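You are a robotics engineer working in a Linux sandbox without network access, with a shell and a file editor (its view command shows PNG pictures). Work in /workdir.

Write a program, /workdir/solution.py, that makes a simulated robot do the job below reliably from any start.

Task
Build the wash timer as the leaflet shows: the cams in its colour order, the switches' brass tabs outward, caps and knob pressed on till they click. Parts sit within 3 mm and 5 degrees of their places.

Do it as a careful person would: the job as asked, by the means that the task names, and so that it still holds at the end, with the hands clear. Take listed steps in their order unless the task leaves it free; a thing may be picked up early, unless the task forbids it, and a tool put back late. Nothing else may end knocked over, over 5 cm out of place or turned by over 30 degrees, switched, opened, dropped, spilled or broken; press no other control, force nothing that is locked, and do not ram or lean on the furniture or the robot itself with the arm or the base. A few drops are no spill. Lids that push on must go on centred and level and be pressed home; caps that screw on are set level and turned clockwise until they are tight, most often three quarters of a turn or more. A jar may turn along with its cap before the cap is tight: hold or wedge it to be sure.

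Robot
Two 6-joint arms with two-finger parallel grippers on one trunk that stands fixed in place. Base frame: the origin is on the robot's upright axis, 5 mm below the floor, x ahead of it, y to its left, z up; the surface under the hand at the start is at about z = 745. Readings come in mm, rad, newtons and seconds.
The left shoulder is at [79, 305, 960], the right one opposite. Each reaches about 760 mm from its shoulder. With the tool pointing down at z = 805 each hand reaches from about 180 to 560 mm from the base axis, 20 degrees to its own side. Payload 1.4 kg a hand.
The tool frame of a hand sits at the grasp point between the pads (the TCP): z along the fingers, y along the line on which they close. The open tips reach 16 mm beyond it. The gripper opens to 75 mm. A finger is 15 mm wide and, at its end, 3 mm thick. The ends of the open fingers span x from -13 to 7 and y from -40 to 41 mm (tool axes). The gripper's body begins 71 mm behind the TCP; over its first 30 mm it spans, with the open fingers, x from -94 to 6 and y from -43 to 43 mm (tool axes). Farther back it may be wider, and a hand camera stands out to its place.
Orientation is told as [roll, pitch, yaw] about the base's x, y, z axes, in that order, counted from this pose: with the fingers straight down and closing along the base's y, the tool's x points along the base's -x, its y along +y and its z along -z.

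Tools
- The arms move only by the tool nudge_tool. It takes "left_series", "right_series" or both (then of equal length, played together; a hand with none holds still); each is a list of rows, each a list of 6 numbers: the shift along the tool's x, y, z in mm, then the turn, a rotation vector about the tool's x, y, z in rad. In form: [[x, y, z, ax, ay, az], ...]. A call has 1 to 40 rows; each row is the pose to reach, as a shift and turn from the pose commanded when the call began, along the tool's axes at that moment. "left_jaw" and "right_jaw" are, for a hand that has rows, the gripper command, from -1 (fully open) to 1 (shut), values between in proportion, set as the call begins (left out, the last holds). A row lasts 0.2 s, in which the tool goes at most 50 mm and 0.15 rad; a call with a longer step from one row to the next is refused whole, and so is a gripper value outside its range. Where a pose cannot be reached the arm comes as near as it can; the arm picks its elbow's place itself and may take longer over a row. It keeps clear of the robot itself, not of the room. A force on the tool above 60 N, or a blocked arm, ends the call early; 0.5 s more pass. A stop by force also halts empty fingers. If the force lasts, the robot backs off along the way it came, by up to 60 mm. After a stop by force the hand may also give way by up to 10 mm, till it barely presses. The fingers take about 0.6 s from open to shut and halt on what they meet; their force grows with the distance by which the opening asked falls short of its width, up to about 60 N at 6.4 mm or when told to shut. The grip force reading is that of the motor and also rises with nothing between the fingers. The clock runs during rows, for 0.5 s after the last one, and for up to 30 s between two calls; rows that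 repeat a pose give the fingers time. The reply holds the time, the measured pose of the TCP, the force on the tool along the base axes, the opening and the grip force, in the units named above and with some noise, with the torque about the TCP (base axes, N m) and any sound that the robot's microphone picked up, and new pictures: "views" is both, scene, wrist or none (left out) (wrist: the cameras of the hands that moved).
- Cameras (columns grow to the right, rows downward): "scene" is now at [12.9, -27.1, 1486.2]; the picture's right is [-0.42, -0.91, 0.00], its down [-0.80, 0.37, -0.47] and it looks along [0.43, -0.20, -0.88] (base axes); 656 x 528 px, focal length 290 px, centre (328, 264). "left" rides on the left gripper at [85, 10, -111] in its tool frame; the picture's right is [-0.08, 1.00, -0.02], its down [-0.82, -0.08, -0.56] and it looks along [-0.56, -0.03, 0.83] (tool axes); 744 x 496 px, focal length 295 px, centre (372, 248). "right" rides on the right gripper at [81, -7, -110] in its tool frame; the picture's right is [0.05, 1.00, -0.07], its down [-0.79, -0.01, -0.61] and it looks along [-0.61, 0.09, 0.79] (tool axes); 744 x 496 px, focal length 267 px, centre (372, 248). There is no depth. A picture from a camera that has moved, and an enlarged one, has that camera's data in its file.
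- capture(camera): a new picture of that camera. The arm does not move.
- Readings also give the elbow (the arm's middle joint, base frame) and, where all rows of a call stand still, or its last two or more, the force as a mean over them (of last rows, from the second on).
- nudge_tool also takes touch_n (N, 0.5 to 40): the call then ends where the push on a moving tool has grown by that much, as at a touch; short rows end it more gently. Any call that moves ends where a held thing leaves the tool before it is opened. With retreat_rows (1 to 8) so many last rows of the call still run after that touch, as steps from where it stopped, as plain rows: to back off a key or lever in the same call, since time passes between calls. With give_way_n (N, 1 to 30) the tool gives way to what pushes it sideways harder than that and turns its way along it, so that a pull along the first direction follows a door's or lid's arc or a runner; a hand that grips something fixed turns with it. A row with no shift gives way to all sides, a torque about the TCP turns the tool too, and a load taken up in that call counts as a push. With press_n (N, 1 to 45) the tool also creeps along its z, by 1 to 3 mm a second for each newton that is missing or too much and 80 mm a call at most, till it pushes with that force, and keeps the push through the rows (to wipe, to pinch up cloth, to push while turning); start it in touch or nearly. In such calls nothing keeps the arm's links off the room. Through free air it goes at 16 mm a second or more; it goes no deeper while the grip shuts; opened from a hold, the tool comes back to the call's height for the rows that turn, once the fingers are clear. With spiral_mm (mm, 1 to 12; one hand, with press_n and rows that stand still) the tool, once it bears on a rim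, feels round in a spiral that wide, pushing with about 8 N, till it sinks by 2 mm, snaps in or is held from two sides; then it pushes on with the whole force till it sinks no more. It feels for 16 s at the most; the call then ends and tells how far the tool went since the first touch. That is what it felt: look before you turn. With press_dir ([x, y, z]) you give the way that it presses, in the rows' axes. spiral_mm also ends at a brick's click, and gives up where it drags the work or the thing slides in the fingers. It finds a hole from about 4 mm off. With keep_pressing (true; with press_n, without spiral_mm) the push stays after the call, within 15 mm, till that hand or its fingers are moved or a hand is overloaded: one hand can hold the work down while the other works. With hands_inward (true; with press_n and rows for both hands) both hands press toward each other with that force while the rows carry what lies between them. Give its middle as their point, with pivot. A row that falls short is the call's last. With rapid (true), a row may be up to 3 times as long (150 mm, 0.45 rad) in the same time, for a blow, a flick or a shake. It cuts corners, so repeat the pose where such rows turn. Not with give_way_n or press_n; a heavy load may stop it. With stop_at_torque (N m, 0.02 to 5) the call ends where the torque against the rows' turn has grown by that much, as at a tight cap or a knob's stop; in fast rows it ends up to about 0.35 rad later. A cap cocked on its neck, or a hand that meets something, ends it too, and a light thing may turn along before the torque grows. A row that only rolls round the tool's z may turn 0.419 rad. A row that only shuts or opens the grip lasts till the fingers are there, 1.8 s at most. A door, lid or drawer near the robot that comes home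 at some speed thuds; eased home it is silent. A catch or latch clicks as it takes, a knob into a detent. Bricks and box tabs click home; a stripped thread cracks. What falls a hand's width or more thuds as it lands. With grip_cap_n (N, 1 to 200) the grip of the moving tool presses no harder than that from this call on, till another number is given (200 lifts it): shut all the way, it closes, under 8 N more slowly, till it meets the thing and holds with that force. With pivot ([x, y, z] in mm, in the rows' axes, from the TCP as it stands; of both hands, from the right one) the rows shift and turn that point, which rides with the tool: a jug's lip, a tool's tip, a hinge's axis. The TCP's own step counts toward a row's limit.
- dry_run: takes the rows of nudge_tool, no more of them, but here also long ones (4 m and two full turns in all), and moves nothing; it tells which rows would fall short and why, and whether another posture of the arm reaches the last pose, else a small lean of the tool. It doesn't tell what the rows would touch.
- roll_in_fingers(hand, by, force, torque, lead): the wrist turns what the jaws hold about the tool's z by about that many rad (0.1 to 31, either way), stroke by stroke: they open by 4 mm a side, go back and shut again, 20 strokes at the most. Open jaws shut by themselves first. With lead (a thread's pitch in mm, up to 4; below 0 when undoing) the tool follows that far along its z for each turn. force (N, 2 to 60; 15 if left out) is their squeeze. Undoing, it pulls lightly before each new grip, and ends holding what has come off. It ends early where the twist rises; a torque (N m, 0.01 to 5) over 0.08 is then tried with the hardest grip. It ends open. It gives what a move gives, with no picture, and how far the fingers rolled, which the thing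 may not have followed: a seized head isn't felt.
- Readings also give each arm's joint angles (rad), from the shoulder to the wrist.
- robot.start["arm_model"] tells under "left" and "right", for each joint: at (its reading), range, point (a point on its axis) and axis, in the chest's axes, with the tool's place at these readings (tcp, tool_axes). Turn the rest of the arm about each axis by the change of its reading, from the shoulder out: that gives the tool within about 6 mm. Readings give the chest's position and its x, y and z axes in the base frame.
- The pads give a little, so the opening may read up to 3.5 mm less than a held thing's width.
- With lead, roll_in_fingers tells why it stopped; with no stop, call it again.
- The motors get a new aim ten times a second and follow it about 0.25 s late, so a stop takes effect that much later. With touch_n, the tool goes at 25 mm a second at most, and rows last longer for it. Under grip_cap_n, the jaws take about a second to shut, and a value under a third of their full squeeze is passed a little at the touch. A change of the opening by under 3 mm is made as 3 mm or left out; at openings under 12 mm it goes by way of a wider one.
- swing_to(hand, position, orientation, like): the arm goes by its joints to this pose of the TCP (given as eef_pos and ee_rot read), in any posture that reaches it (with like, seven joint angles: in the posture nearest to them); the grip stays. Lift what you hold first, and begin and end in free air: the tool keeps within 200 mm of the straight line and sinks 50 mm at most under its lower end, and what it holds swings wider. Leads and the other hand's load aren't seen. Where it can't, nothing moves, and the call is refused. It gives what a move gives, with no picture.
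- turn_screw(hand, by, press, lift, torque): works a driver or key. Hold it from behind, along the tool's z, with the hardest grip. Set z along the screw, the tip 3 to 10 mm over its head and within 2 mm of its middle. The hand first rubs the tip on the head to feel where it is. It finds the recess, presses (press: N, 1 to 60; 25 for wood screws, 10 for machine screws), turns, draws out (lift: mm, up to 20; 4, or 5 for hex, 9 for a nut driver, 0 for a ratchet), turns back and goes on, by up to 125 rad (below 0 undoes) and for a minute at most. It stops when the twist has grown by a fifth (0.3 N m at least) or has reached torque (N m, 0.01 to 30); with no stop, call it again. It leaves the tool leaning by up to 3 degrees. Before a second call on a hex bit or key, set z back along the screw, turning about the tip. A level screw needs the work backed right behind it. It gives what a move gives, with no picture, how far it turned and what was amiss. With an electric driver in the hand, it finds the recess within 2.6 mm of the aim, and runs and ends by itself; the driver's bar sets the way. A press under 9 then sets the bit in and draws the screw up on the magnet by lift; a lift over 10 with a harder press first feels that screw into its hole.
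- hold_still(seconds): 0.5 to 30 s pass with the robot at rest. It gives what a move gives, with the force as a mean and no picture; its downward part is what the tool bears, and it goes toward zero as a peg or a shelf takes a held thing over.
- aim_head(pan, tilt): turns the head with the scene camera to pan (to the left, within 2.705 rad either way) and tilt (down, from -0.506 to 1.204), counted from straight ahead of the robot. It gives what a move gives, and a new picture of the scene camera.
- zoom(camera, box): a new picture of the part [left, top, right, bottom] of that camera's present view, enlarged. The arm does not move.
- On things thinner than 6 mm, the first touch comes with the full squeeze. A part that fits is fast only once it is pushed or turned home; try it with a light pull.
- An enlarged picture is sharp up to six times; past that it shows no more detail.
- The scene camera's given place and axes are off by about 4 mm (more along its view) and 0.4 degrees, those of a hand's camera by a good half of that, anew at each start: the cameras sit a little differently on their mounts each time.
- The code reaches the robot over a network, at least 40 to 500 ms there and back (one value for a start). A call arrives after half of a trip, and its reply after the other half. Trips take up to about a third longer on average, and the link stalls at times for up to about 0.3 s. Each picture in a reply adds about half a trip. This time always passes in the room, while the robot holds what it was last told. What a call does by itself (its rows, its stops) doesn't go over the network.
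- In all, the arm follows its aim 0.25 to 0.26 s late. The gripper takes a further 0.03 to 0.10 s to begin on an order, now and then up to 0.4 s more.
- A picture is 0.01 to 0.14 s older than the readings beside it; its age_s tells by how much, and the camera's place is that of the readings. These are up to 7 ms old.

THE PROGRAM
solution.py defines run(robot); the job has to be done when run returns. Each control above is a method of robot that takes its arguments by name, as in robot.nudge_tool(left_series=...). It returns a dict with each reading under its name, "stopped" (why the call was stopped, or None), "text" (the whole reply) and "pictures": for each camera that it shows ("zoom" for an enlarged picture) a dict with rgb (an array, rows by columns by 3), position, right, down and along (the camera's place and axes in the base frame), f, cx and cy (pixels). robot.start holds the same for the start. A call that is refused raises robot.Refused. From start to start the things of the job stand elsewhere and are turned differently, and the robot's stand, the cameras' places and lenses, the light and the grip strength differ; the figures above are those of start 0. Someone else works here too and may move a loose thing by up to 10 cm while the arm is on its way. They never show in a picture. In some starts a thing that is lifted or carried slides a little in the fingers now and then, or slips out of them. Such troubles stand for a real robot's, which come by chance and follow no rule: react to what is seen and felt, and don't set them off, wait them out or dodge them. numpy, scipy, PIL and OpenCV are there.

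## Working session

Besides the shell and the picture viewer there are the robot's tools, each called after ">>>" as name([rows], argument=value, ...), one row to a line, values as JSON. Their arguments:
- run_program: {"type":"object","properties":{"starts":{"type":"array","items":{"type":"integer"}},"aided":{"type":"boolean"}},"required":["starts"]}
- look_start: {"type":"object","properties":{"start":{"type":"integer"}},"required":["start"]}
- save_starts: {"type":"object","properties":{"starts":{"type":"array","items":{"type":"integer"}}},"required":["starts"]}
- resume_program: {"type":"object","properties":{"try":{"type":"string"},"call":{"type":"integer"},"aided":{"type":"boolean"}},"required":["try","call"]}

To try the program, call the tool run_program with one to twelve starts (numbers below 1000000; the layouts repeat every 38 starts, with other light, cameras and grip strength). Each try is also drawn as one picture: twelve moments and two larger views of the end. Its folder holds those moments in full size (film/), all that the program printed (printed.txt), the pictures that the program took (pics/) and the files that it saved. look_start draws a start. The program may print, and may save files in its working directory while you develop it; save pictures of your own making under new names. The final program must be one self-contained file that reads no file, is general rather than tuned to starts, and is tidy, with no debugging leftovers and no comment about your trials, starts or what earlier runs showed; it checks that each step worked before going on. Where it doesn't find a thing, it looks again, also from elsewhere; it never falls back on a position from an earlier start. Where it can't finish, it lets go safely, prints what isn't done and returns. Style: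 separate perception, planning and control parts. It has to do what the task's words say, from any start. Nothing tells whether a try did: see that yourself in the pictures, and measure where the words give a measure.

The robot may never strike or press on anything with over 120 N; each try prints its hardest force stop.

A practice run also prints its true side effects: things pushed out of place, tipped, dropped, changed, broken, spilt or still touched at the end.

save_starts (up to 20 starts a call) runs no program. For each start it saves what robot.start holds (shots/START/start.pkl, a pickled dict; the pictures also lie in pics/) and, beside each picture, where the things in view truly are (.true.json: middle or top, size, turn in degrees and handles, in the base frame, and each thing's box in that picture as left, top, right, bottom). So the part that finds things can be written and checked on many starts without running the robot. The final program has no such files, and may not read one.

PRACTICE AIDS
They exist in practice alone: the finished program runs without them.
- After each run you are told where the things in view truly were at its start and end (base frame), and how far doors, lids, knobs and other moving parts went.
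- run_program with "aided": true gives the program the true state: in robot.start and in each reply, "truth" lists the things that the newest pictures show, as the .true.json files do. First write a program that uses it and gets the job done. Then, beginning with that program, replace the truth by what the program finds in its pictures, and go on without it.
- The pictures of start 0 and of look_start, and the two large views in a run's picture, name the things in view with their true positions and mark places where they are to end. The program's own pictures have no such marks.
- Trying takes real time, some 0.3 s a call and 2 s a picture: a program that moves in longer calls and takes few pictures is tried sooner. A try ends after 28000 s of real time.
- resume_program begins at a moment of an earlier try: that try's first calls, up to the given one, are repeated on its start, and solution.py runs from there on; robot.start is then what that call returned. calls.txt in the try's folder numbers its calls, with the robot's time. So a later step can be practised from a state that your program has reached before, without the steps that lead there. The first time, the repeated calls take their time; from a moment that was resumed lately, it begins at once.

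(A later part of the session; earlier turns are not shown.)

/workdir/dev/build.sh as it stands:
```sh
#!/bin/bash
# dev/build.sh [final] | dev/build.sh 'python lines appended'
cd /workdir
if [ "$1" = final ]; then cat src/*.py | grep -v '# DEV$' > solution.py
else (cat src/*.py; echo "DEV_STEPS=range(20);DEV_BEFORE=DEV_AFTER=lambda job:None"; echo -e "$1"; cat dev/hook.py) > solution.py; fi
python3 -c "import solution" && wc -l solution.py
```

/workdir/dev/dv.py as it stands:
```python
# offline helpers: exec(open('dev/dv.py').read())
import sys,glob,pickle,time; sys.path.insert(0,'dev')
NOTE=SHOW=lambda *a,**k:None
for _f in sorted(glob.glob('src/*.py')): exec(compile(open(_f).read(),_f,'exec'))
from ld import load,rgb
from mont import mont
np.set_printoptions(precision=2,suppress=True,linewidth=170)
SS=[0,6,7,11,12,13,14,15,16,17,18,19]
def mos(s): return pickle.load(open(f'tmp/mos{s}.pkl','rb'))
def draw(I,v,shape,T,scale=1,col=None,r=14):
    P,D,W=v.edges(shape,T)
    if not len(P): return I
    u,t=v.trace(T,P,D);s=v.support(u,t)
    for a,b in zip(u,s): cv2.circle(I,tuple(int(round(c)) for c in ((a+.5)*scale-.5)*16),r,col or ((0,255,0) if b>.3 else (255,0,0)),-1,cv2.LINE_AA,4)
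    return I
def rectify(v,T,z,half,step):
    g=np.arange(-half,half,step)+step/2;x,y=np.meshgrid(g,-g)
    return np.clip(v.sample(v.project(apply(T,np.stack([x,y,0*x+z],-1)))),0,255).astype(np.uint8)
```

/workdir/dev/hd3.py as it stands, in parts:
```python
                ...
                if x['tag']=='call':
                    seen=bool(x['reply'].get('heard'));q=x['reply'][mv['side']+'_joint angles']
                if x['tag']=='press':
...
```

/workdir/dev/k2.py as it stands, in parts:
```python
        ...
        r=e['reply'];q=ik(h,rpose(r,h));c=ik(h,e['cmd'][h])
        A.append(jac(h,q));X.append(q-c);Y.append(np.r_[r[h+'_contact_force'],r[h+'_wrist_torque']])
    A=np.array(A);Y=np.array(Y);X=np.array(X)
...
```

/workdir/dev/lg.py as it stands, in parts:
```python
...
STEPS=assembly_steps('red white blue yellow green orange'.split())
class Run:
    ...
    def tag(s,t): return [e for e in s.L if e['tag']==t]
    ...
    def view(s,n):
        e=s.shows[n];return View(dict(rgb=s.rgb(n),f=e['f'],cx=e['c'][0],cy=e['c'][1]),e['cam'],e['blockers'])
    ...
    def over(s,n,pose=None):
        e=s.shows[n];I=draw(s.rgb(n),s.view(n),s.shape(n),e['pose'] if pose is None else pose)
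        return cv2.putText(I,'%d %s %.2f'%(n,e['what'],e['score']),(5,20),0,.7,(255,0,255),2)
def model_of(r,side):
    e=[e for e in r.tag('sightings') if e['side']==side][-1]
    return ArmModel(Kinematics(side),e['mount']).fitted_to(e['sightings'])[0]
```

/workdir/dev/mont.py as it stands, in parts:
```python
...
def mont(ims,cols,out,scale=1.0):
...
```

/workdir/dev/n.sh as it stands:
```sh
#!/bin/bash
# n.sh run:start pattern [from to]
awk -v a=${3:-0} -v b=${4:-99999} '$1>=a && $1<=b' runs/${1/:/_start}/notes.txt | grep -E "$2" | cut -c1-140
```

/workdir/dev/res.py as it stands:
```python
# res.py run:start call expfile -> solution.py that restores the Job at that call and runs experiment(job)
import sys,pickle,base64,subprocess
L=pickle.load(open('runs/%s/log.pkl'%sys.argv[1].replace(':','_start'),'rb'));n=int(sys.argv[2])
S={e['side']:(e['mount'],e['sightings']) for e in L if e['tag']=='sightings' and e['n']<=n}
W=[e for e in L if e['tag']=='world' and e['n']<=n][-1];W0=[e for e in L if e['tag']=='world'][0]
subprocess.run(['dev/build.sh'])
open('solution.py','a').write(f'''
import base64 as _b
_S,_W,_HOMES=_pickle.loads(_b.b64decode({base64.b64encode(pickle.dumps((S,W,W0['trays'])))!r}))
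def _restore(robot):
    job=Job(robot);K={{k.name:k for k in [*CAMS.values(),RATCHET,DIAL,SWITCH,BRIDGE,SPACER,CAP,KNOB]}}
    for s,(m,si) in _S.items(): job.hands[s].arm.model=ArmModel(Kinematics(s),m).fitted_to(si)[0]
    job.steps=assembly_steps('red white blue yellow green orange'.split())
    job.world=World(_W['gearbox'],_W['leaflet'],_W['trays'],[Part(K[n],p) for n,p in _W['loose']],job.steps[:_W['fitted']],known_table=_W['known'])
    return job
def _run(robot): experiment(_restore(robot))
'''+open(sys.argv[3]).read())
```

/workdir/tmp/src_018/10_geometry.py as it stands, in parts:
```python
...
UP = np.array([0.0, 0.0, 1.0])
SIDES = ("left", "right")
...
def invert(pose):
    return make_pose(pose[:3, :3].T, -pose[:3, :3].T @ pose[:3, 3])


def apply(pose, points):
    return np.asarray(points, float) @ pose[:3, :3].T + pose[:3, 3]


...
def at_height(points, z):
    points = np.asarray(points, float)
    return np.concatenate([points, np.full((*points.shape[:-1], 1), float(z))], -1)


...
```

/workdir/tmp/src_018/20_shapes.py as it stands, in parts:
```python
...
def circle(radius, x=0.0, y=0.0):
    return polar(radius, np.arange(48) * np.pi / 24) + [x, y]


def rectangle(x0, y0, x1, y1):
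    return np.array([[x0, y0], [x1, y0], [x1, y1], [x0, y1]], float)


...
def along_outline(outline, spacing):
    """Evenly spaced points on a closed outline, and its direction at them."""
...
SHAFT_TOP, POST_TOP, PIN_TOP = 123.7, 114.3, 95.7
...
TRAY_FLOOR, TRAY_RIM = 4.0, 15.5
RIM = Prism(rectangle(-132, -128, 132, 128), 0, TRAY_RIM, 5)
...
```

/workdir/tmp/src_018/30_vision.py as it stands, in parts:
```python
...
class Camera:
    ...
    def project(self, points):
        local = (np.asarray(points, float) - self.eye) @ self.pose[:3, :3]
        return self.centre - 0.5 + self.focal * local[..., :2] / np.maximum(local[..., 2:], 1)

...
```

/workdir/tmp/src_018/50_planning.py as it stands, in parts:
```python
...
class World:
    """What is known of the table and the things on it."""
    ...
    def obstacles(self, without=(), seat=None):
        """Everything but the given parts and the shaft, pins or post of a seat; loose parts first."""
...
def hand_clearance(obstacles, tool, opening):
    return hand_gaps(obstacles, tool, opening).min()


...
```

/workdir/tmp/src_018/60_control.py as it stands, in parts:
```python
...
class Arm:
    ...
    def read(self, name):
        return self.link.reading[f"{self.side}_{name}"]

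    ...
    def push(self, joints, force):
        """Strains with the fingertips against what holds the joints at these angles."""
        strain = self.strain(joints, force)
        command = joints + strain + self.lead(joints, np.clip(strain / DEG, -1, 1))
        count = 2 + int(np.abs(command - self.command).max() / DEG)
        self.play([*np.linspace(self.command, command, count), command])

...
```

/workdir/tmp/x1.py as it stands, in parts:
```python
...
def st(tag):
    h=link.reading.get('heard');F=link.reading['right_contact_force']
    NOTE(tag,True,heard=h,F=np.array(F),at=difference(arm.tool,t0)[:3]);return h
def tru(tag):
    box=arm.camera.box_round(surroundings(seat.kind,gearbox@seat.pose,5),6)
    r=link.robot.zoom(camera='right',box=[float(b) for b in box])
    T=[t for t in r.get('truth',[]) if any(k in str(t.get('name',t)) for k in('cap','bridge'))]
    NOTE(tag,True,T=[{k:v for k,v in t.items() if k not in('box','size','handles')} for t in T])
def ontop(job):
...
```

>>> resume_program(try="018_start1", call=778, aided=true)

```text
start 1: the program ran to its end; ended at 1206 s after 26 calls; force stops 0; side effects: timer cap is still touched; picture: runs/021_start1/film.png
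truly, at the start (base frame, mm): timer gearbox middle [401.0, -236.0, 808.0], turned -12.0 degrees; ratchet wheel middle [439.0, -83.0, 754.0], turned -43.0 degrees; red cam middle [445.0, -4.0, 754.0], turned 62.0 degrees; switch block middle [189.0, -617.0, 750.0], turned -22.0 degrees; white cam middle [361.0, -70.0, 754.0], turned -151.0 degrees; switch block middle [305.0, -602.0, 754.0], turned -42.0 degrees; blue cam middle [290.0, 9.0, 750.0], turned 15.0 degrees; switch block middle [309.0, -504.0, 754.0], turned -74.0 degrees; yellow cam middle [567.0, -19.0, 754.0], turned -115.0 degrees; switch block middle [362.0, -545.0, 754.0], turned 33.0 degrees; green cam middle [451.0, 175.0, 750.0], turned -74.0 degrees; switch block middle [204.0, -488.0, 750.0], turned 147.0 degrees; orange cam middle [507.0, 17.0, 754.0], turned 131.0 degrees; switch block middle [376.0, -610.0, 754.0], turned -56.0 degrees; pillar middle [439.0, -485.0, 779.0], turned 171.0 degrees; pillar middle [358.0, -478.0, 779.0], turned -83.0 degrees
truly, at the end (base frame, mm): timer gearbox middle [401.0, -236.0, 808.0], turned -12.0 degrees; switch block middle [449.0, -246.0, 828.0], turned -12.0 degrees; green cam middle [400.0, -235.0, 828.0], turned -13.0 degrees; switch block middle [449.0, -246.0, 836.0], turned -12.0 degrees; orange cam middle [400.0, -235.0, 836.0], turned -13.0 degrees; pillar middle [315.0, -216.0, 813.0], turned -126.0 degrees; bridge plate middle [400.0, -235.0, 846.0], turned 168.0 degrees; programme dial middle [544.0, 156.0, 750.0], turned -1.0 degrees; retaining cap middle [487.0, -254.0, 857.0], turned 97.0 degrees; timer knob middle [385.0, -672.0, 759.0], turned 29.0 degrees; timer leaflet middle [712.0, -384.0, 879.0], turned -95.0 degrees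; cam tray middle [476.0, 4.0, 753.0], turned -98.0 degrees; switch tray middle [386.0, -575.0, 756.0], turned -101.0 degrees
calls [26, 9] wall 358 cpu 2 sim 1205.8
```

```bash
cd /workdir && grep -v "pic " runs/021_start1/notes.txt | sed "s/{'name': 'bridge[^}]*}//" | cut -c1-200; cat tmp/x0.py - > tmp/x1.py <<'E'
def experiment(job):
    ontop(job)
    for f in (10,20,26,32,36,40,43,46,48,50,52,54,56,58):
        arm.push(j,-UP*f);h=st('press%d'%f)
        if h or f in(20,48): tru('p')
        if h: break
E
python3 dev/res.py 018:1 778 tmp/x1.py
```

```text
7 seated kind=cap score=0.96 at=[0.25 0.27 0.33 -0.05 -0.04 0.88]
8 before T=[, {'name': 'retaining cap', 'centre': [486.0, -254.0, 858.0], 'yaw': 99.0, 'tilt': 0, 'foot_top_z': [851.0, 865.0]}]
12 on T=[, {'name': 'retaining cap', 'centre': [486.0, -254.0, 858.0], 'yaw': 99.0, 'tilt': 1, 'foot_top_z': [851.0, 865.0]}]
13 press10 heard=None F=[5.00 0.40 12.3] at=[0.16 0.01 -1.45]
14 press20 heard=None F=[2.00 -0.30 20.1] at=[1.06 1.07 -3.64]
15 p T=[, {'name': 'retaining cap', 'centre': [487.0, -254.0, 858.0], 'yaw': 99.0, 'tilt': 3, 'foot_top_z': [851.0, 866.0]}]
16 press25 heard=None F=[-0.40 0.30 24.9] at=[0.33 1.32 -6.14]
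17 press28 heard=None F=[-3.20 -0.90 27.5] at=[-0.28 1.26 -7.58]
18 press31 heard=None F=[-3.30 0.40 30.6] at=[-1.34 1.13 -11.2]
19 press34 heard=None F=[-4.50 -0.70 34.5] at=[-2.06 1.05 -14.4]
20 p T=[, {'name': 'retaining cap', 'centre': [486.0, -254.0, 858.0], 'yaw': 98.0, 'tilt': 7, 'foot_top_z': [849.0, 866.0]}]
21 press37 heard=None F=[-4.70 -0.70 37.5] at=[-1.50 1.10 -15.1]
22 press40 heard=None F=[-6.50 -1.50 41.5] at=[-1.32 1.11 -16.4]
23 press43 heard=None F=[-9.70 -1.70 44.4] at=[-0.95 1.53 -16.8]
24 TEXT heard: snap
24 press45 heard=snap F=[-12.5 -2.00 47.7] at=[-0.02 1.28 -18.0]
25 p T=[, {'name': 'retaining cap', 'centre': [487.0, -254.0, 857.0], 'yaw': 97.0, 'tilt': 2, 'foot_top_z': [850.0, 864.0]}]
26 after heard=None F=[-12.8 -1.60 47.0] at=[-0.02 1.28 -18.0]
2491 solution.py
```

>>> resume_program(try="018_start1", call=778, aided=true)

```text
start 1: the program ran to its end; ended at 1203 s after 30 calls; force stops 0; side effects: timer cap is still touched; picture: runs/022_start1/film.png
truly, at the start (base frame, mm): timer gearbox middle [401.0, -236.0, 808.0], turned -12.0 degrees; ratchet wheel middle [439.0, -83.0, 754.0], turned -43.0 degrees; red cam middle [445.0, -4.0, 754.0], turned 62.0 degrees; switch block middle [189.0, -617.0, 750.0], turned -22.0 degrees; white cam middle [361.0, -70.0, 754.0], turned -151.0 degrees; switch block middle [305.0, -602.0, 754.0], turned -42.0 degrees; blue cam middle [290.0, 9.0, 750.0], turned 15.0 degrees; switch block middle [309.0, -504.0, 754.0], turned -74.0 degrees; yellow cam middle [567.0, -19.0, 754.0], turned -115.0 degrees; switch block middle [362.0, -545.0, 754.0], turned 33.0 degrees; green cam middle [451.0, 175.0, 750.0], turned -74.0 degrees; switch block middle [204.0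, -488.0, 750.0], turned 147.0 degrees; orange cam middle [507.0, 17.0, 754.0], turned 131.0 degrees; switch block middle [376.0, -610.0, 754.0], turned -56.0 degrees; pillar middle [439.0, -485.0, 779.0], turned 171.0 degrees; pillar middle [358.0, -478.0, 779.0], turned -83.0 degrees
truly, at the end (base frame, mm): timer gearbox middle [401.0, -236.0, 808.0], turned -12.0 degrees; switch block middle [449.0, -246.0, 828.0], turned -12.0 degrees; green cam middle [400.0, -235.0, 828.0], turned -13.0 degrees; switch block middle [449.0, -246.0, 836.0], turned -12.0 degrees; orange cam middle [400.0, -235.0, 836.0], turned -13.0 degrees; pillar middle [315.0, -216.0, 813.0], turned -126.0 degrees; bridge plate middle [400.0, -235.0, 846.0], turned 168.0 degrees; programme dial middle [544.0, 156.0, 750.0], turned -1.0 degrees; retaining cap middle [486.0, -254.0, 858.0], turned 100.0 degrees; timer knob middle [385.0, -672.0, 759.0], turned 29.0 degrees; timer leaflet middle [712.0, -384.0, 879.0], turned -95.0 degrees; cam tray middle [476.0, 4.0, 753.0], turned -98.0 degrees; switch tray middle [386.0, -575.0, 756.0], turned -101.0 degrees
calls [30, 8] wall 245 cpu 2 sim 1202.7
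```

```bash
cd /workdir && grep -v "pic " runs/022_start1/notes.txt | sed "s/{'name': 'bridge[^}]*}//" | cut -c1-200
```

```text
7 seated kind=cap score=0.97 at=[0.20 0.19 0.29 -0.03 -0.09 0.80]
8 before T=[, {'name': 'retaining cap', 'centre': [486.0, -254.0, 858.0], 'yaw': 99.0, 'tilt': 0, 'foot_top_z': [851.0, 865.0]}]
14 on T=[, {'name': 'retaining cap', 'centre': [487.0, -254.0, 858.0], 'yaw': 100.0, 'tilt': 1, 'foot_top_z': [851.0, 865.0]}]
15 press10 heard=None F=[1.10 0.40 12.8] at=[-0.92 2.67 -2.28]
16 press20 heard=None F=[2.20 -0.60 22.0] at=[-2.72 0.16 -6.41]
17 p T=[, {'name': 'retaining cap', 'centre': [486.0, -254.0, 858.0], 'yaw': 100.0, 'tilt': 8, 'foot_top_z': [850.0, 866.0]}]
18 press26 heard=None F=[-0.50 0.20 26.0] at=[-3.21 1.54 -8.06]
19 press32 heard=None F=[-0.30 0.40 29.2] at=[-4.84 1.28 -13.5]
20 press36 heard=None F=[0.30 -1.40 32.8] at=[-4.91 1.22 -13.9]
21 press40 heard=None F=[3.90 0.30 36.7] at=[-5.00 1.15 -15.4]
22 press43 heard=None F=[1.70 -0.50 38.8] at=[-5.00 -0.40 -16.2]
23 press46 heard=None F=[1.40 0.50 40.5] at=[-5.08 -0.45 -16.6]
24 press48 heard=None F=[6.90 -0.30 44.8] at=[-4.76 1.07 -16.6]
25 p T=[, {'name': 'retaining cap', 'centre': [486.0, -254.0, 858.0], 'yaw': 99.0, 'tilt': 8, 'foot_top_z': [849.0, 866.0]}]
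26 press50 heard=None F=[1.70 -0.80 45.2] at=[-4.93 1.02 -17.4]
27 press52 heard=None F=[3.40 -0.20 46.3] at=[-5.19 1.72 -18.1]
28 press54 heard=None F=[3.30 0.20 47.9] at=[-5.40 0.92 -18.4]
29 press56 heard=None F=[7.50 -0.50 50.5] at=[-5.10 -0.59 -18.9]
30 press58 heard=None F=[6.60 0.20 51.9] at=[-5.04 -0.73 -19.5]
```

```bash
cd /workdir; dev/n.sh 018:8 "move |trouble|seen|trail|pressed|down|survey|TEXT|slid" 740 965; dev/n.sh 018:5 "move |trouble|seen|down|taken|set " 268 345
```

```text
742 move kind=cap side=right cost=2.53 tilt=26.00 stop=True
745 seen d=[1.61 -2.91 0.56 -0.11 0.04 1.62]
747 seen2 d=[0.71 0.38 -0.62 0.00 -0.02 0.44] miss=[1.09 1.34 -0.42 -0.11 0.00 0.59]
748 down miss=[-0.95 1.06 -2.85 0.01 0.52 0.32]
759 move kind=knob side=right cost=2.63 tilt=26.00 stop=True
762 trouble what=the knob is not where it was
778 survey g=0.91 n=5 of=5 trays=[572.4 -374.3 3.73 575.9 188.4 -3.27] low=[(0.91, 'knob')]
778 move kind=knob side=right cost=2.31 tilt=18.00 stop=True
780 seen d=[0.31 1.41 3.28 -0.14 -0.07 -0.90]
782 seen2 d=[0.94 -2.40 -2.13 0.05 0.14 -0.31] miss=[0.44 -2.05 -2.53 0.02 0.34 -0.64]
786 down miss=[-1.28 0.86 -1.72 0.01 0.35 -0.10]
797 move kind=bridge side=right cost=0.80 drag=[-88.0 0.00 8.00]
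800 seen d=[1.32 -1.49 0.31 -0.30 -0.11 -0.50]
807 pressed miss=[1.27 1.15 -2.39 -0.09 -0.56 0.11]
811 trail way=[-67.6 18.1 0.00] d=[-3.55 -0.03 -0.38 0.27 0.19 3.79]
811 move kind=bridge side=right cost=0.00 drag=[-88.0 0.00 8.00]
814 seen d=[-0.53 -2.02 -0.19 -0.06 0.74 -0.73]
822 pressed miss=[0.72 0.93 -4.75 0.24 -0.09 -0.01]
826 trail way=[-65.0 0.00 0.00] d=[-5.37 3.81 -1.82 0.47 -0.08 2.21]
826 move kind=bridge side=right cost=2.83 tilt=-12.00 stop=True
829 seen d=[-2.02 -1.48 0.05 -0.18 0.29 -0.24]
831 seen2 d=[0.39 -1.08 -0.31 -0.40 0.33 -0.21] miss=[1.81 -0.42 -0.22 -0.55 0.24 0.05]
832 down miss=[4.81 0.13 1.85 -0.48 -1.06 0.07]
843 move kind=bridge side=right cost=0.30 tilt=0.00 stop=False
846 seen d=[-12.5 9.70 2.18 0.02 -0.00 -0.55]
846 move kind=bridge side=right cost=0.30 tilt=0.00 stop=False
849 seen d=[1.28 -2.04 -9.14 0.11 -0.02 0.23]
851 seen2 d=[2.05 11.2 -6.11 -0.14 -0.01 -0.12] miss=[3.84 11.3 -6.03 -0.18 -0.17 -0.19]
856 down miss=[-4.30 3.02 -17.1 0.87 0.67 0.21]
858 trouble what=the fingers missed the bridge
874 survey g=0.91 n=5 of=5 trays=[532.0 -358.0 -0.27 576.0 189.4 -3.27] low=[(0.61, 'bridge')]
874 trouble what=the bridge is out of reach
887 survey g=0.91 n=5 of=5 trays=[532.0 -358.0 -0.27 576.0 189.4 -3.27] low=[(0.61, 'bridge')]
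887 move kind=bridge side=left cost=7.76 tilt=32.00 stop=False
890 trouble what=the bridge is not where it was
906 survey g=0.91 n=5 of=5 trays=[532.0 -358.0 -0.27 576.0 189.4 -3.27] low=[(0.61, 'bridge')]
906 trouble what=the bridge is out of reach
919 survey g=0.91 n=5 of=5 trays=[532.0 -358.0 -0.27 576.0 189.4 -3.27] low=[(0.63, 'bridge')]
919 trouble what=the bridge is out of reach
932 survey g=0.91 n=5 of=5 trays=[532.0 -358.0 -0.27 576.0 189.4 -3.27] low=[(0.62, 'bridge')]
932 trouble what=the bridge is out of reach
945 survey g=0.91 n=5 of=5 trays=[532.0 -358.0 -0.27 576.0 189.4 -3.27] low=[(0.62, 'bridge')]
945 trouble what=the bridge is out of reach
958 survey g=0.91 n=5 of=5 trays=[532.0 -358.0 -0.27 576.0 189.4 -3.27] low=[(0.62, 'bridge')]
958 move kind=bridge side=left cost=8.76 tilt=32.00 stop=False
961 trouble what=the bridge is not where it was
270 move kind=white cam side=left cost=2.87 tilt=32.00 stop=True
273 seen d=[0.97 1.70 2.30 0.31 -0.09 -0.01]
275 seen2 d=[-0.20 0.41 -0.16 -0.22 -0.00 0.19] miss=[-2.09 -0.45 -1.10 -0.03 0.20 0.20]
277 down miss=[-0.82 -1.25 0.19 -0.19 0.05 -0.08]
280 taken w=43.00 d=[1.27 0.26 -0.58 -0.04 0.32 -0.13]
286 set d=[0.55 -3.34 0.09 -0.51 -0.48 -0.22]
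290 move kind=white cam side=right cost=0.02 tilt=10.00 stop=False
292 seen d=[0.87 -0.56 0.61 -0.06 0.05 -0.14]
294 seen2 d=[0.68 1.16 -0.30 0.09 -0.12 0.15] miss=[0.44 0.48 -1.97 0.02 0.00 0.62]
296 down miss=[-0.59 -0.10 -11.1 -0.31 0.29 -0.02]
298 trouble what=the fingers missed the white cam
314 move kind=white cam side=right cost=1.02 tilt=10.00 stop=False
316 seen d=[2.00 -1.25 0.31 -0.10 0.03 0.27]
318 seen2 d=[0.51 -0.13 -0.54 0.05 -0.09 0.12] miss=[1.17 2.34 1.16 0.17 -0.28 -0.10]
319 down miss=[-2.15 0.33 -12.0 -0.32 0.51 -0.13]
321 trouble what=the fingers missed the white cam
337 move kind=white cam side=right cost=1.61 tilt=18.00 stop=False
339 seen d=[2.41 -1.44 0.24 -0.13 -0.08 0.35]
341 seen2 d=[0.08 0.45 -0.31 0.06 -0.01 -0.07] miss=[-0.79 0.61 -0.05 0.00 0.19 0.07]
342 down miss=[-0.48 1.06 0.24 0.05 0.10 0.08]
345 taken w=43.00 d=[-0.02 0.05 -0.08 0.02 0.10 0.08]
```

```bash
cd /workdir && cat dev/q2.py; python3 dev/q2.py 018:5 right 291-300; python3 dev/q2.py 018:5 right 317-321; python3 dev/q2.py 018:5 right 340-344;  python3 dev/q2.py 018:4 right 125-130; python3 dev/q2.py 018:8 right 832-858
```

```text
exec(open('dev/lg.py').read())
r=Run(sys.argv[1]);side=sys.argv[2]
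for a in sys.argv[3:]:
  lo,hi=map(int,a.split('-'))
  for e in r.tag('call'):
    if lo<=e['n']<=hi and e['name']=='nudge_tool':
        p=e['reply'];print(e['n'],p['time'],np.array(p[side+'_eef_pos']),(np.array(p[side+'_ee_rot'])/DEG).round(1),'w',p[side+'_gripper_width'],'f',p[side+'_finger_force'],'F',p[side+'_contact_force'],(p['stopped'] or '')[:20])
  print()
291 510.9 [ 394.1 -170.4  827.9] [ -1.6 -13.3  20.8] w 62.3 f 0.1 F [1.0, -1.0, 2.5] 
293 513.8 [ 395.  -173.1  779.1] [ -1.7 -13.2  19.8] w 62.3 f 0.0 F [-0.3, -0.6, 3.5] 
295 515.2 [ 394.  -170.4  777.6] [ -1.6 -13.4  20.7] w 62.3 f 0.0 F [0.5, -1.4, 3.4] 
296 517.2 [ 394.3 -169.7  772.6] [ -1.3 -13.5  20.9] w 61.6 f 0.0 F [-4.1, -4.4, 13.7] 
297 518.3 [ 395.7 -166.   773.3] [ -0.9 -14.2  21.9] w 0.0 f 42.0 F [-3.1, -1.1, -0.5] 
298 519.5 [ 395.2 -163.9  772.9] [ -0.8 -14.2  22.2] w 8.0 f 0.1 F [-1.2, -1.2, 1.3] 
299 522.1 [ 398.2 -165.1  920.6] [ -0.9 -14.2  22.1] w 8.0 f 0.1 F [-0.2, 0.6, -3.6] 

317 545.4 [ 394.3 -175.2  776. ] [ -1.8 -12.9  20.7] w 62.3 f 0.0 F [-1.2, 1.4, 3.7] 
319 547.6 [ 396.  -171.1  772.7] [ -1.6 -13.7  20.9] w 61.9 f 0.1 F [-3.4, -5.7, 14.4] 
320 548.8 [ 398.8 -166.8  773.4] [ -0.9 -14.6  21.6] w 0.0 f 38.4 F [3.4, 2.9, -2.0] 
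321 550.0 [ 397.9 -164.6  773.4] [ -0.9 -14.7  22. ] w 8.0 f 0.1 F [2.9, 0.8, 0.1] 

340 576.9 [ 398.4 -175.   779.3] [ -4.2 -20.6  51.2] w 61.6 f 0.0 F [-1.0, 0.6, 2.9] 
342 579.2 [ 396.8 -172.4  762.8] [ -4.1 -20.5  51.4] w 61.6 f 0.0 F [-0.7, -2.4, 7.8] 
343 580.9 [ 397.4 -173.3  763.8] [ -4.1 -20.6  51.3] w 43.0 f 55.5 F [1.5, 0.0, 0.2] 
344 582.6 [ 395.5 -174.7  788.2] [ -4.1 -20.6  51.2] w 43.0 f 55.5 F [-0.3, -0.3, -4.9] 

126 262.9 [  83.  -545.4  994.4] [ -0.4   3.7 -93. ] w 35.6 f 0.1 F [1.6, -6.1, 3.1] 
127 264.2 [  83.  -545.4  994.4] [ -0.4   3.7 -93. ] w 35.6 f 0.1 F [1.4, -6.1, 2.4] 
128 266.2 [  83.  -545.4  994.4] [ -0.4   3.7 -93. ] w 35.6 f 0.0 F [1.3, -6.3, 2.7] 
129 267.4 [  83.  -545.4  994.4] [ -0.4   3.7 -93. ] w 35.6 f 0.0 F [2.5, -7.2, 3.0] 
130 268.7 [  83.  -545.4  994.4] [ -0.4   3.7 -93. ] w 35.6 f 0.1 F [2.0, -7.2, 2.3] 

832 1454.8 [ 580.  -360.1  764.6] [  -3.8   10.6 -119.1] w 49.8 f 0.1 F [-9.4, 1.6, 3.4] 
833 1456.0 [ 581.9 -362.5  765.4] [  -3.3   10.9 -119.3] w 33.8 f 51.9 F [-2.8, 0.5, 0.3] 
834 1457.8 [ 577.2 -361.2  786.7] [  -4.4   10.6 -119.5] w 33.8 f 52.4 F [0.7, 0.0, -5.5] 
836 1460.8 [ 571.8 -353.2  925.4] [  -1.    11.5 -118.2] w 33.4 f 50.9 F [-3.3, 1.0, -5.5] 
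837 1465.0 [ 390.8 -382.4  822.5] [ -3.2  15.1 -89.4] w 33.4 f 50.9 F [0.9, 0.9, 1.2] 
840 1467.4 [ 390.  -382.3  787.7] [ -3.2  15.4 -89.6] w 33.4 f 50.8 F [0.9, 0.6, 2.8] 
841 1469.6 [ 392.  -380.7  782. ] [ -2.2  17.  -90.1] w 33.4 f 50.7 F [-2.3, -1.2, 14.6] 
842 1470.8 [ 387.2 -377.4  775. ] [ -3.2  17.9 -90.6] w 42.4 f 0.1 F [1.2, -0.6, -3.9] 
843 1472.8 [ 386.5 -376.4  805.5] [ -3.3  17.9 -90.6] w 42.4 f 0.1 F [0.6, -1.5, -4.3] 
844 1475.2 [ 386.9 -373.7  923.8] [ -3.9  18.2 -90.8] w 42.4 f 0.1 F [-0.7, -0.7, -3.9] 
845 1478.6 [ 390.2 -378.4  826.4] [ -2.9   1.2 -89.3] w 50.4 f 0.0 F [0.8, 1.0, 2.7] 
847 1481.2 [ 389.9 -374.8  920.2] [ -3.    1.4 -89.1] w 50.4 f 0.0 F [-1.5, -0.9, -5.0] 
848 1489.0 [ 380.1 -374.4  824.4] [ 3.2 -1.4 90.3] w 50.4 f 0.1 F [0.9, -1.0, 3.3] 
850 1492.0 [ 378.5 -380.2  766.5] [ 3.2 -0.8 90.4] w 50.4 f 0.0 F [0.3, 0.5, 2.9] 
852 1493.9 [ 383.3 -370.1  762.1] [ 2.8  0.4 90.2] w 50.2 f 0.0 F [-6.8, -0.1, 4.5] 
853 1495.3 [ 383.6 -369.4  762. ] [ 2.8  0.1 90.2] w 50.2 f 0.1 F [-5.8, 0.1, 5.0] 
854 1496.7 [ 386.9 -369.   761.5] [ 2.5 -0.1 90.3] w 50.2 f 0.0 F [-3.9, -0.8, 4.0] 
855 1498.1 [ 386.5 -369.3  761.3] [ 2.5 -0.1 90.3] w 50.2 f 0.1 F [-0.7, -1.0, 6.4] 
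856 1500.3 [ 386.7 -369.1  761.1] [ 2.5  0.1 90.4] w 49.9 f 0.1 F [-2.9, 0.8, 18.3] 
857 1501.5 [ 394.  -371.   761.5] [ 0.7  0.6 90.3] w 10.7 f 51.6 F [1.2, -0.2, 0.8] 
858 1502.8 [ 393.2 -370.3  761.5] [ 1.   0.6 90.5] w 18.6 f 0.0 F [0.3, -0.6, -0.7] 
```

```bash
cd /workdir && dev/n.sh 018:8 "pic" 828 892; python3 - <<'E'
exec(open('dev/lg.py').read())
r=Run('018:8');ns=[n for n,e in r.shows.items() if 828<e['n']<895]
Is=[cv2.resize(r.over(n),(465,310)) for n in ns[1:9]]
while len(Is)<8: Is.append(Is[0]*0)
Is.append(cv2.resize(np.array(Image.open('runs/018_start8/film.png').convert('RGB'))[640:860,150:480],(465,310)))
mont(Is,3,'tmp/m.png')
E
```

```text
829   (lying pic 326 score 0.92)
831   (lying pic 327 score 0.96)
835   (held pic 328 score 0.83)
838   (held pic 329 score 0.84)
839   (free pic 330 score 0.00)
846   (lying pic 331 score 0.55)
849   (lying pic 332 score 0.53)
851   (lying pic 333 score 0.56)
890   (lying pic 360 score 0.16)
```

View /workdir/tmp/m.png

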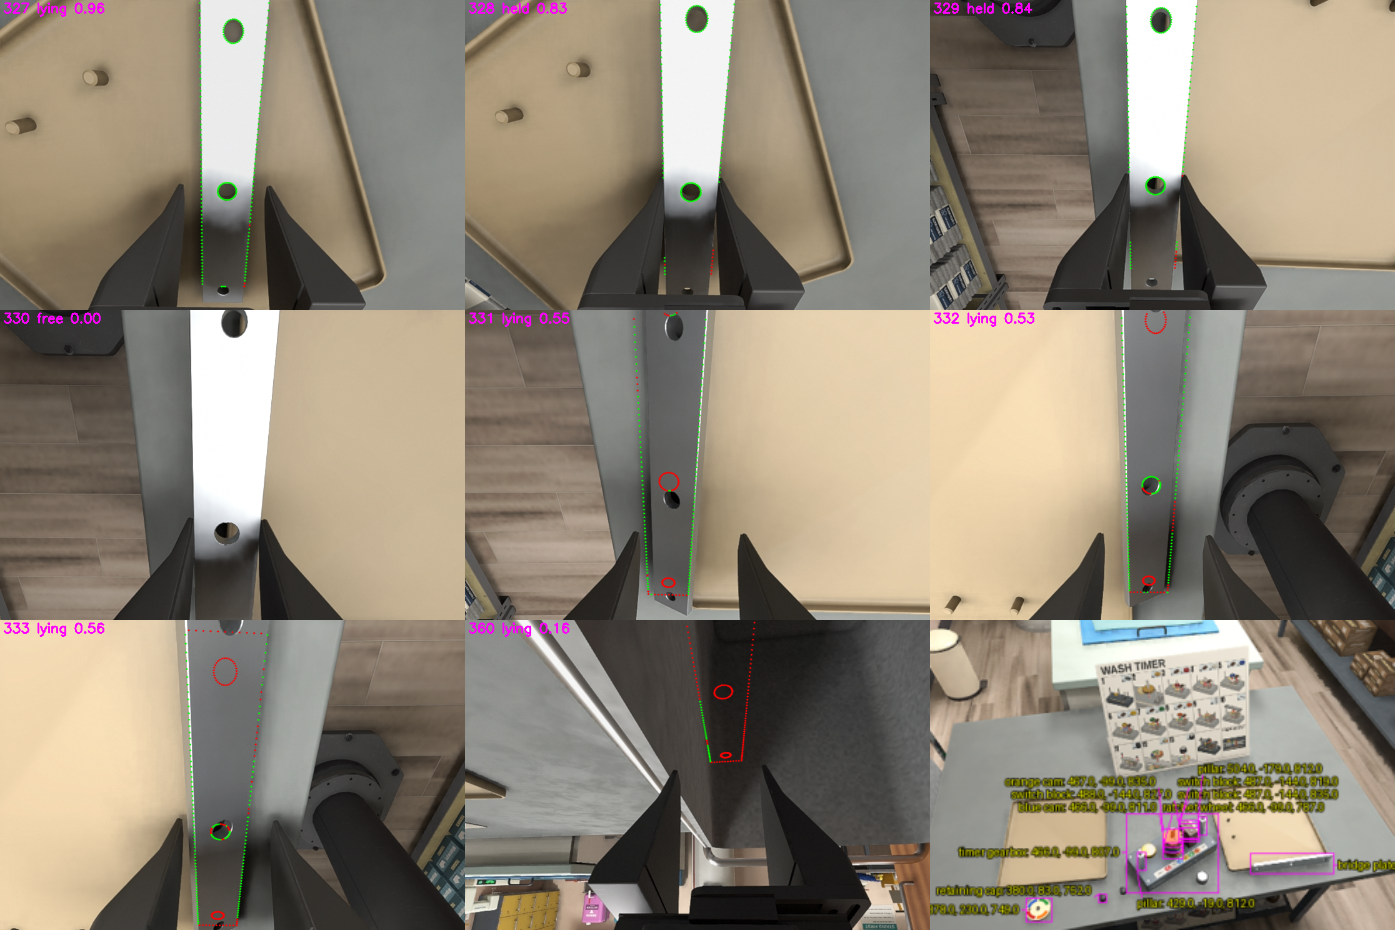

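```bash
cd /workdir && dev/n.sh 018:4 "move |trouble|down|set " 100 175 | head -20; python3 - <<'E'
exec(open('dev/lg.py').read())
Is=[]
for run,cs in (('018:5',(294,414,631)),('018:4',(126,149,566))):
    r=Run(run)
    for c in cs:
        n=min(r.shows,key=lambda n:abs(r.shows[n]['n']-c)+99*(r.shows[n]['what']!='lying'))
        I=r.over(n);v=r.view(n);W=[e for e in r.tag('world') if e['n']<c][-1]
        for t in W['trays']:
            P=along_outline(RIM.outline,4)[0];u=v.project(apply(t,at_height(P,TRAY_RIM)))
            for a in u:
                if np.abs(a).max()<2000: cv2.circle(I,tuple(map(int,a)),2,(0,0,255),-1)
        Is.append(cv2.resize(I,(520,346)))
mont(Is,3,'tmp/m.png')
E
```

```text
100 move kind=ratchet wheel side=left cost=2.18 tilt=10.00 stop=False
102 move kind=ratchet wheel side=left cost=2.44 tilt=0.00 stop=True
108 down miss=[0.59 -0.50 -0.90 0.70 -0.53 -0.22]
118 set d=[-0.63 -1.10 -1.11 -0.04 0.04 0.12]
120 move kind=ratchet wheel side=left cost=0.31 tilt=10.00 stop=False
128 down miss=[-2.35 0.51 -12.1 -0.53 1.71 -0.46]
130 trouble what=the fingers missed the ratchet wheel
146 move kind=ratchet wheel side=left cost=1.35 tilt=10.00 stop=False
151 down miss=[-0.67 -0.40 -12.2 -1.01 1.44 -0.67]
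153 trouble what=the fingers missed the ratchet wheel
169 move kind=ratchet wheel side=right cost=2.35 tilt=10.00 stop=True
```

View /workdir/tmp/m.png

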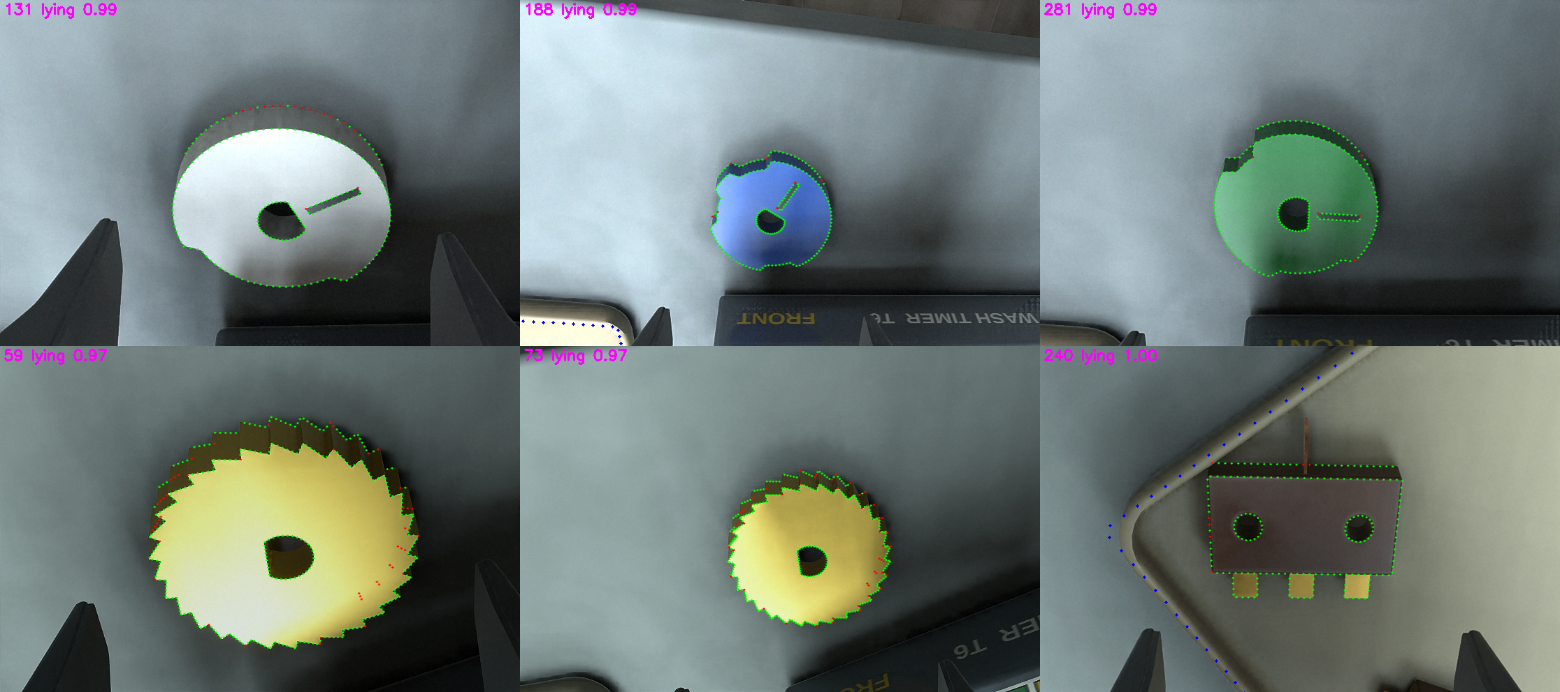

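```bash
cd /workdir && cat > tmp/c.py <<'E'
exec(open('dev/lg.py').read())
for run in ('018:5','018:4'):
    r=Run(run);Ms={s:model_of(r,s) for s in SIDES}
    for e in r.tag('down'):
        if e['miss'][2]>-6: continue
        mv=[x for x in r.tag('move') if x['n']<e['n']][-1];W=[x for x in r.tag('world') if x['n']<e['n']][-1];side=mv['side']
        c=[x for x in r.tag('call') if x['n']==e['n']][0]['reply']
        tool=Ms[side].tool(np.delete(c[side+'_joint angles'],2));op=c[side+'_gripper_width']
        w=World(W['gearbox'],W['leaflet'],W['trays'],[],STEPS[:W['fitted']]);o=w.obstacles()
        T=invert(tool)@W['gearbox']
        P=apply(T,at_height(along_outline(rectangle(-105,-50,105,50),1)[0],38))
        out=[]
        for y in (-op/2-10,-op/2,0,op/2,op/2+10):
            Q=P[np.abs(P[:,1]-y)<1];out.append(Q[Q[:,0].argmax()][[0,2]].round() if len(Q) else None)
        print(run,e['n'],mv['kind'],'clear %.1f'%hand_clearance(o,tool,op),'edge(x,z)',*out,'\n     posts',*apply(T,[[88,0,POST_TOP],[-88,0,POST_TOP],[0,0,SHAFT_TOP],[46,13,PIN_TOP],[46,-13,PIN_TOP]]).round(),'tq',tool[:3,:3].T@c[side+'_wrist_torque'])
E
python3 tmp/c.py | sed 's/  */ /g'
```

```text
018:5 296 white cam clear 6.7 edge(x,z) None None [-43. -3.] [-41. -3.] [-41. -3.] 
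 posts [-106. 1. -69.] [-97. 177. -70.] [-103. 89. -79.] [-113. 44. -49.] [-88. 42. -53.] tq [-0.84 -1.31 0.2 ]
018:5 319 white cam clear 5.9 edge(x,z) None None [-42. -3.] [-40. -3.] [-40. -3.] 
 posts [-105. 3. -69.] [-95. 179. -70.] [-102. 91. -79.] [-112. 46. -48.] [-87. 44. -53.] tq [-0.95 -1.49 0.06]
018:5 416 blue cam clear 8.2 edge(x,z) None None [-45. -4.] [-44. -4.] [-43. -4.] 
 posts [-108. -3. -70.] [-100. 172. -69.] [-106. 85. -79.] [-116. 39. -49.] [-90. 38. -54.] tq [-0.6 -1.03 0.14]
018:5 440 blue cam clear 7.0 edge(x,z) None None [-43. -4.] [-42. -4.] [-41. -4.] 
 posts [-107. -1. -70.] [-97. 175. -69.] [-104. 87. -79.] [-114. 41. -49.] [-88. 40. -54.] tq [-0.51 -1.02 0.07]
018:5 633 green cam clear 4.9 edge(x,z) None None [-44. -4.] [-42. -4.] [-42. -4.] 
 posts [-107. 5. -70.] [-97. 180. -71.] [-104. 92. -80.] [-114. 47. -49.] [-88. 46. -54.] tq [-0.44 -0.92 -0.17]
018:5 657 green cam clear 3.5 edge(x,z) None None [-42. -4.] [-40. -4.] [-40. -4.] 
 posts [-105. 2. -69.] [-97. 178. -70.] [-103. 90. -79.] [-112. 45. -49.] [-87. 44. -54.] tq [-0.96 -1.65 0.03]
018:5 776 orange cam clear 3.8 edge(x,z) None None [-42. -2.] [-40. -2.] [-40. -2.] 
 posts [-105. 1. -67.] [-96. 176. -68.] [-103. 89. -77.] [-112. 43. -47.] [-87. 42. -52.] tq [-0.58 -1. -0.08]
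018:5 799 orange cam clear 4.4 edge(x,z) [-91. 1.] [-46. -8.] [-46. -8.] [-53. -7.] [-55. -6.] 
 posts [-105. -23. -74.] [-143. 149. -68.] [-126. 63. -80.] [-123. 15. -52.] [-98. 21. -57.] tq [-0.45 -0.79 0.09]
018:4 128 ratchet wheel clear 8.0 edge(x,z) None None [-55. -0.] [-43. -2.] [-39. -3.] 
 posts [-115. 19. -66.] [-57. 185. -74.] [-88. 103. -79.] [-110. 63. -47.] [-86. 54. -52.] tq [-0.32 -0.51 -0.02]
018:4 151 ratchet wheel clear 8.9 edge(x,z) None None [-54. -0.] [-44. -2.] [-41. -2.] 
 posts [-116. 15. -66.] [-59. 182. -73.] [-89. 99. -79.] [-111. 59. -47.] [-87. 50. -52.] tq [-0.29 -0.57 -0.09]
018:4 568 switch clear 1.1 edge(x,z) None None None None None 
 posts [148. 278. -84.] [285. 389. -81.] [217. 333. -92.] [173. 314. -64.] [189. 294. -64.] tq [ 0.33 -0.05 0.06]
```

```bash
cd /workdir && dev/n.sh 018:4 "move |trouble|seen|trail|pressed|down|survey" 530 600;  dev/n.sh 018:4 "move |trouble|seen|lift|slid|survey" 60 108; for s in 5 8 15 17; do dev/n.sh 018:$s "slid" ; done; grep -h "drag=" -A12 runs/018_start*/notes.txt | grep -E "drag=|trail" | cut -c1-110
```

```text
533 move kind=yellow cam side=left cost=0.10 tilt=10.00 stop=False
535 seen d=[3.69 1.33 0.20 0.10 0.34 -0.07]
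537 seen2 d=[0.14 -0.10 0.48 0.05 -0.08 0.13] miss=[0.12 -0.05 0.22 -0.04 -0.12 0.12]
538 down miss=[0.21 -0.66 1.09 -0.02 -0.09 -0.15]
563 move kind=switch side=right cost=3.34 tilt=0.00 stop=True
565 seen d=[-0.49 1.51 -0.11 0.51 0.41 -0.24]
567 seen2 d=[-0.71 0.60 -0.09 0.36 0.20 0.14] miss=[-0.36 -0.32 -0.06 0.35 0.10 0.11]
568 down miss=[-1.21 0.05 -7.21 0.05 0.13 0.23]
570 trouble what=the fingers missed the switch
586 survey g=0.94 n=11 of=11 trays=[473.9 -299.9 -12.6 618.8 265.5 -24.6] low=[(0.9, 'pillar')]
586 move kind=switch side=right cost=4.25 tilt=10.00 stop=True
588 seen d=[-1.06 1.82 0.42 0.44 0.39 -0.20]
590 seen2 d=[-0.94 -0.67 -0.62 0.17 0.11 0.18] miss=[-0.57 0.67 -1.25 0.21 0.23 0.28]
592 down miss=[-1.95 0.91 1.36 0.31 0.39 -0.16]
63 move kind=SLIDE side=right cost=1.78 tilt=26.00 stop=False
70 lift weight=3.00 miss=[-5.53 -0.56 2.02 0.12 1.49 -0.58]
71 lift weight=4.68 miss=[-6.33 -1.11 1.82 -0.01 1.69 -0.59]
72 lift weight=6.38 miss=[-7.41 -1.71 2.29 -0.22 2.03 -0.59]
73 lift weight=8.03 miss=[-6.10 -2.10 3.23 -0.06 1.78 -0.69]
74 lift weight=9.56 miss=[-9.17 -4.26 4.75 -0.69 2.54 -0.05]
75 lift weight=10.91 miss=[-7.36 -1.86 5.51 -0.39 2.05 0.07]
76 lift weight=12.17 miss=[-6.99 -1.49 5.36 -0.41 2.01 0.20]
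77 lift weight=13.44 miss=[1.91 0.09 3.62 0.11 0.76 -0.13]
78 lift weight=13.70 miss=[2.08 1.32 3.85 0.12 0.53 -0.18]
79 lift weight=13.70 miss=[2.12 0.58 3.96 -0.06 0.73 -0.21]
80 lift weight=13.70 miss=[0.95 1.26 4.17 0.06 0.67 -0.22]
81 lift weight=13.70 miss=[1.75 -0.23 4.10 -0.07 0.57 -0.32]
83 slid w=9.60 way=[-84.6 30.8 0.00 0.00 0.00 -22.9] miss=[0.45 -0.21 0.57 -0.16 0.29 -0.02]
100 survey g=0.95 n=20 of=20 trays=[460.1 -307.6 -10.6 613.8 266.1 -23.6] low=[(0.65, 'ratchet wheel')]
100 slid miss=[1.48 -0.88 0.00 0.00 0.00 -0.13]
100 move kind=ratchet wheel side=left cost=2.18 tilt=10.00 stop=False
102 seen d=[0.03 -1.01 -1.24 0.14 0.10 11.8]
102 move kind=ratchet wheel side=left cost=2.44 tilt=0.00 stop=True
105 seen d=[-1.07 1.58 -1.10 0.38 0.41 -0.01]
107 seen2 d=[-0.43 -0.05 -0.38 -0.51 -0.11 -0.02] miss=[1.86 0.36 0.74 -0.43 -0.47 0.18]
82 slid w=9.80 way=[-84.6 -30.8 0.00 0.00 0.00 0.00] miss=[1.40 0.74 1.42 -0.09 -0.08 -0.21]
99 slid miss=[1.67 1.80 0.00 0.00 0.00 5.54]
82 slid w=9.80 way=[-90.0 0.00 0.00 0.00 0.00 -45.8] miss=[0.66 -3.41 0.73 -0.02 0.36 -0.52]
99 slid miss=[1.28 -3.33 0.00 0.00 0.00 -0.67]
81 slid w=9.60 way=[-56.4 20.5 0.00 0.00 0.00 0.00] miss=[0.73 -1.12 1.52 -0.30 -0.41 0.16]
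98 slid miss=[1.27 0.10 0.00 0.00 0.00 0.40]
83 slid w=7.80 way=[-84.6 -30.8 0.00 0.00 0.00 0.00] miss=[6.07 -1.29 1.42 0.19 -1.32 -0.28]
100 slid miss=[4.61 2.91 0.00 0.00 0.00 0.52]
500 move kind=switch side=right cost=0.00 drag=[0.00 13.0 8.00]
511 trail way=[7.76 29.0 0.00] d=[-3.27 0.91 1.39 0.04 0.01 7.85]
679 move kind=bridge side=right cost=0.00 drag=[88.0 0.00 8.00]
690 trail way=[-86.9 -23.3 0.00] d=[7.68 3.81 0.55 -0.27 0.39 3.80]
540 move kind=switch side=right cost=0.06 drag=[0.00 -13.0 8.00]
552 trail way=[-15.0 -26.0 0.00] d=[5.27 -0.92 0.64 -0.12 -0.34 25.5]
705 move kind=bridge side=right cost=0.00 drag=[88.0 0.00 8.00]
720 trail way=[-43.3 25.0 0.00] d=[1.23 2.78 1.32 -0.08 0.05 2.26]
675 move kind=bridge side=right cost=0.00 drag=[-88.0 0.00 8.00]
687 trail way=[-86.9 23.3 0.00] d=[5.46 -7.36 -0.41 0.10 -0.37 -3.53]
621 move kind=bridge side=right cost=0.18 drag=[88.0 0.00 8.00]
634 trail way=[-50.0 0.00 0.00] d=[3.24 -0.16 -0.69 -0.67 0.20 3.32]
666 move kind=switch side=right cost=0.00 drag=[0.00 -13.0 8.00]
677 trail way=[26.0 15.0 0.00] d=[5.85 -0.85 -0.49 -0.02 -0.53 20.8]
709 move kind=switch side=right cost=0.00 drag=[0.00 -13.0 8.00]
722 trail way=[7.76 29.0 0.00] d=[1.25 7.29 -0.06 0.23 0.28 -29.7]
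1072 move kind=bridge side=right cost=0.80 drag=[0.00 0.00 8.00]
1084 trail way=[-50.0 0.00 0.00] d=[-0.11 -2.01 0.69 -0.43 0.25 0.29]
1084 move kind=bridge side=right cost=0.60 drag=[-88.0 0.00 8.00]
1099 trail way=[-82.1 -22.0 0.00] d=[1.47 3.47 0.97 -0.03 0.17 0.89]
1099 move kind=bridge side=right cost=0.00 drag=[-88.0 0.00 8.00]
1113 trail way=[-90.0 0.00 0.00] d=[1.88 0.46 0.77 0.28 -0.37 -1.08]
507 move kind=green cam side=left cost=0.20 drag=[0.00 0.00 8.00]
518 trail way=[-67.6 -18.1 0.00] d=[2.72 3.16 2.38 -0.11 -0.46 -1.32]
569 move kind=switch side=right cost=0.00 drag=[0.00 -13.0 8.00]
581 trail way=[15.0 26.0 0.00] d=[3.33 0.93 -0.21 0.14 -0.48 15.3]
797 move kind=bridge side=right cost=0.80 drag=[-88.0 0.00 8.00]
811 trail way=[-67.6 18.1 0.00] d=[-3.55 -0.03 -0.38 0.27 0.19 3.79]
811 move kind=bridge side=right cost=0.00 drag=[-88.0 0.00 8.00]
826 trail way=[-65.0 0.00 0.00] d=[-5.37 3.81 -1.82 0.47 -0.08 2.21]
```

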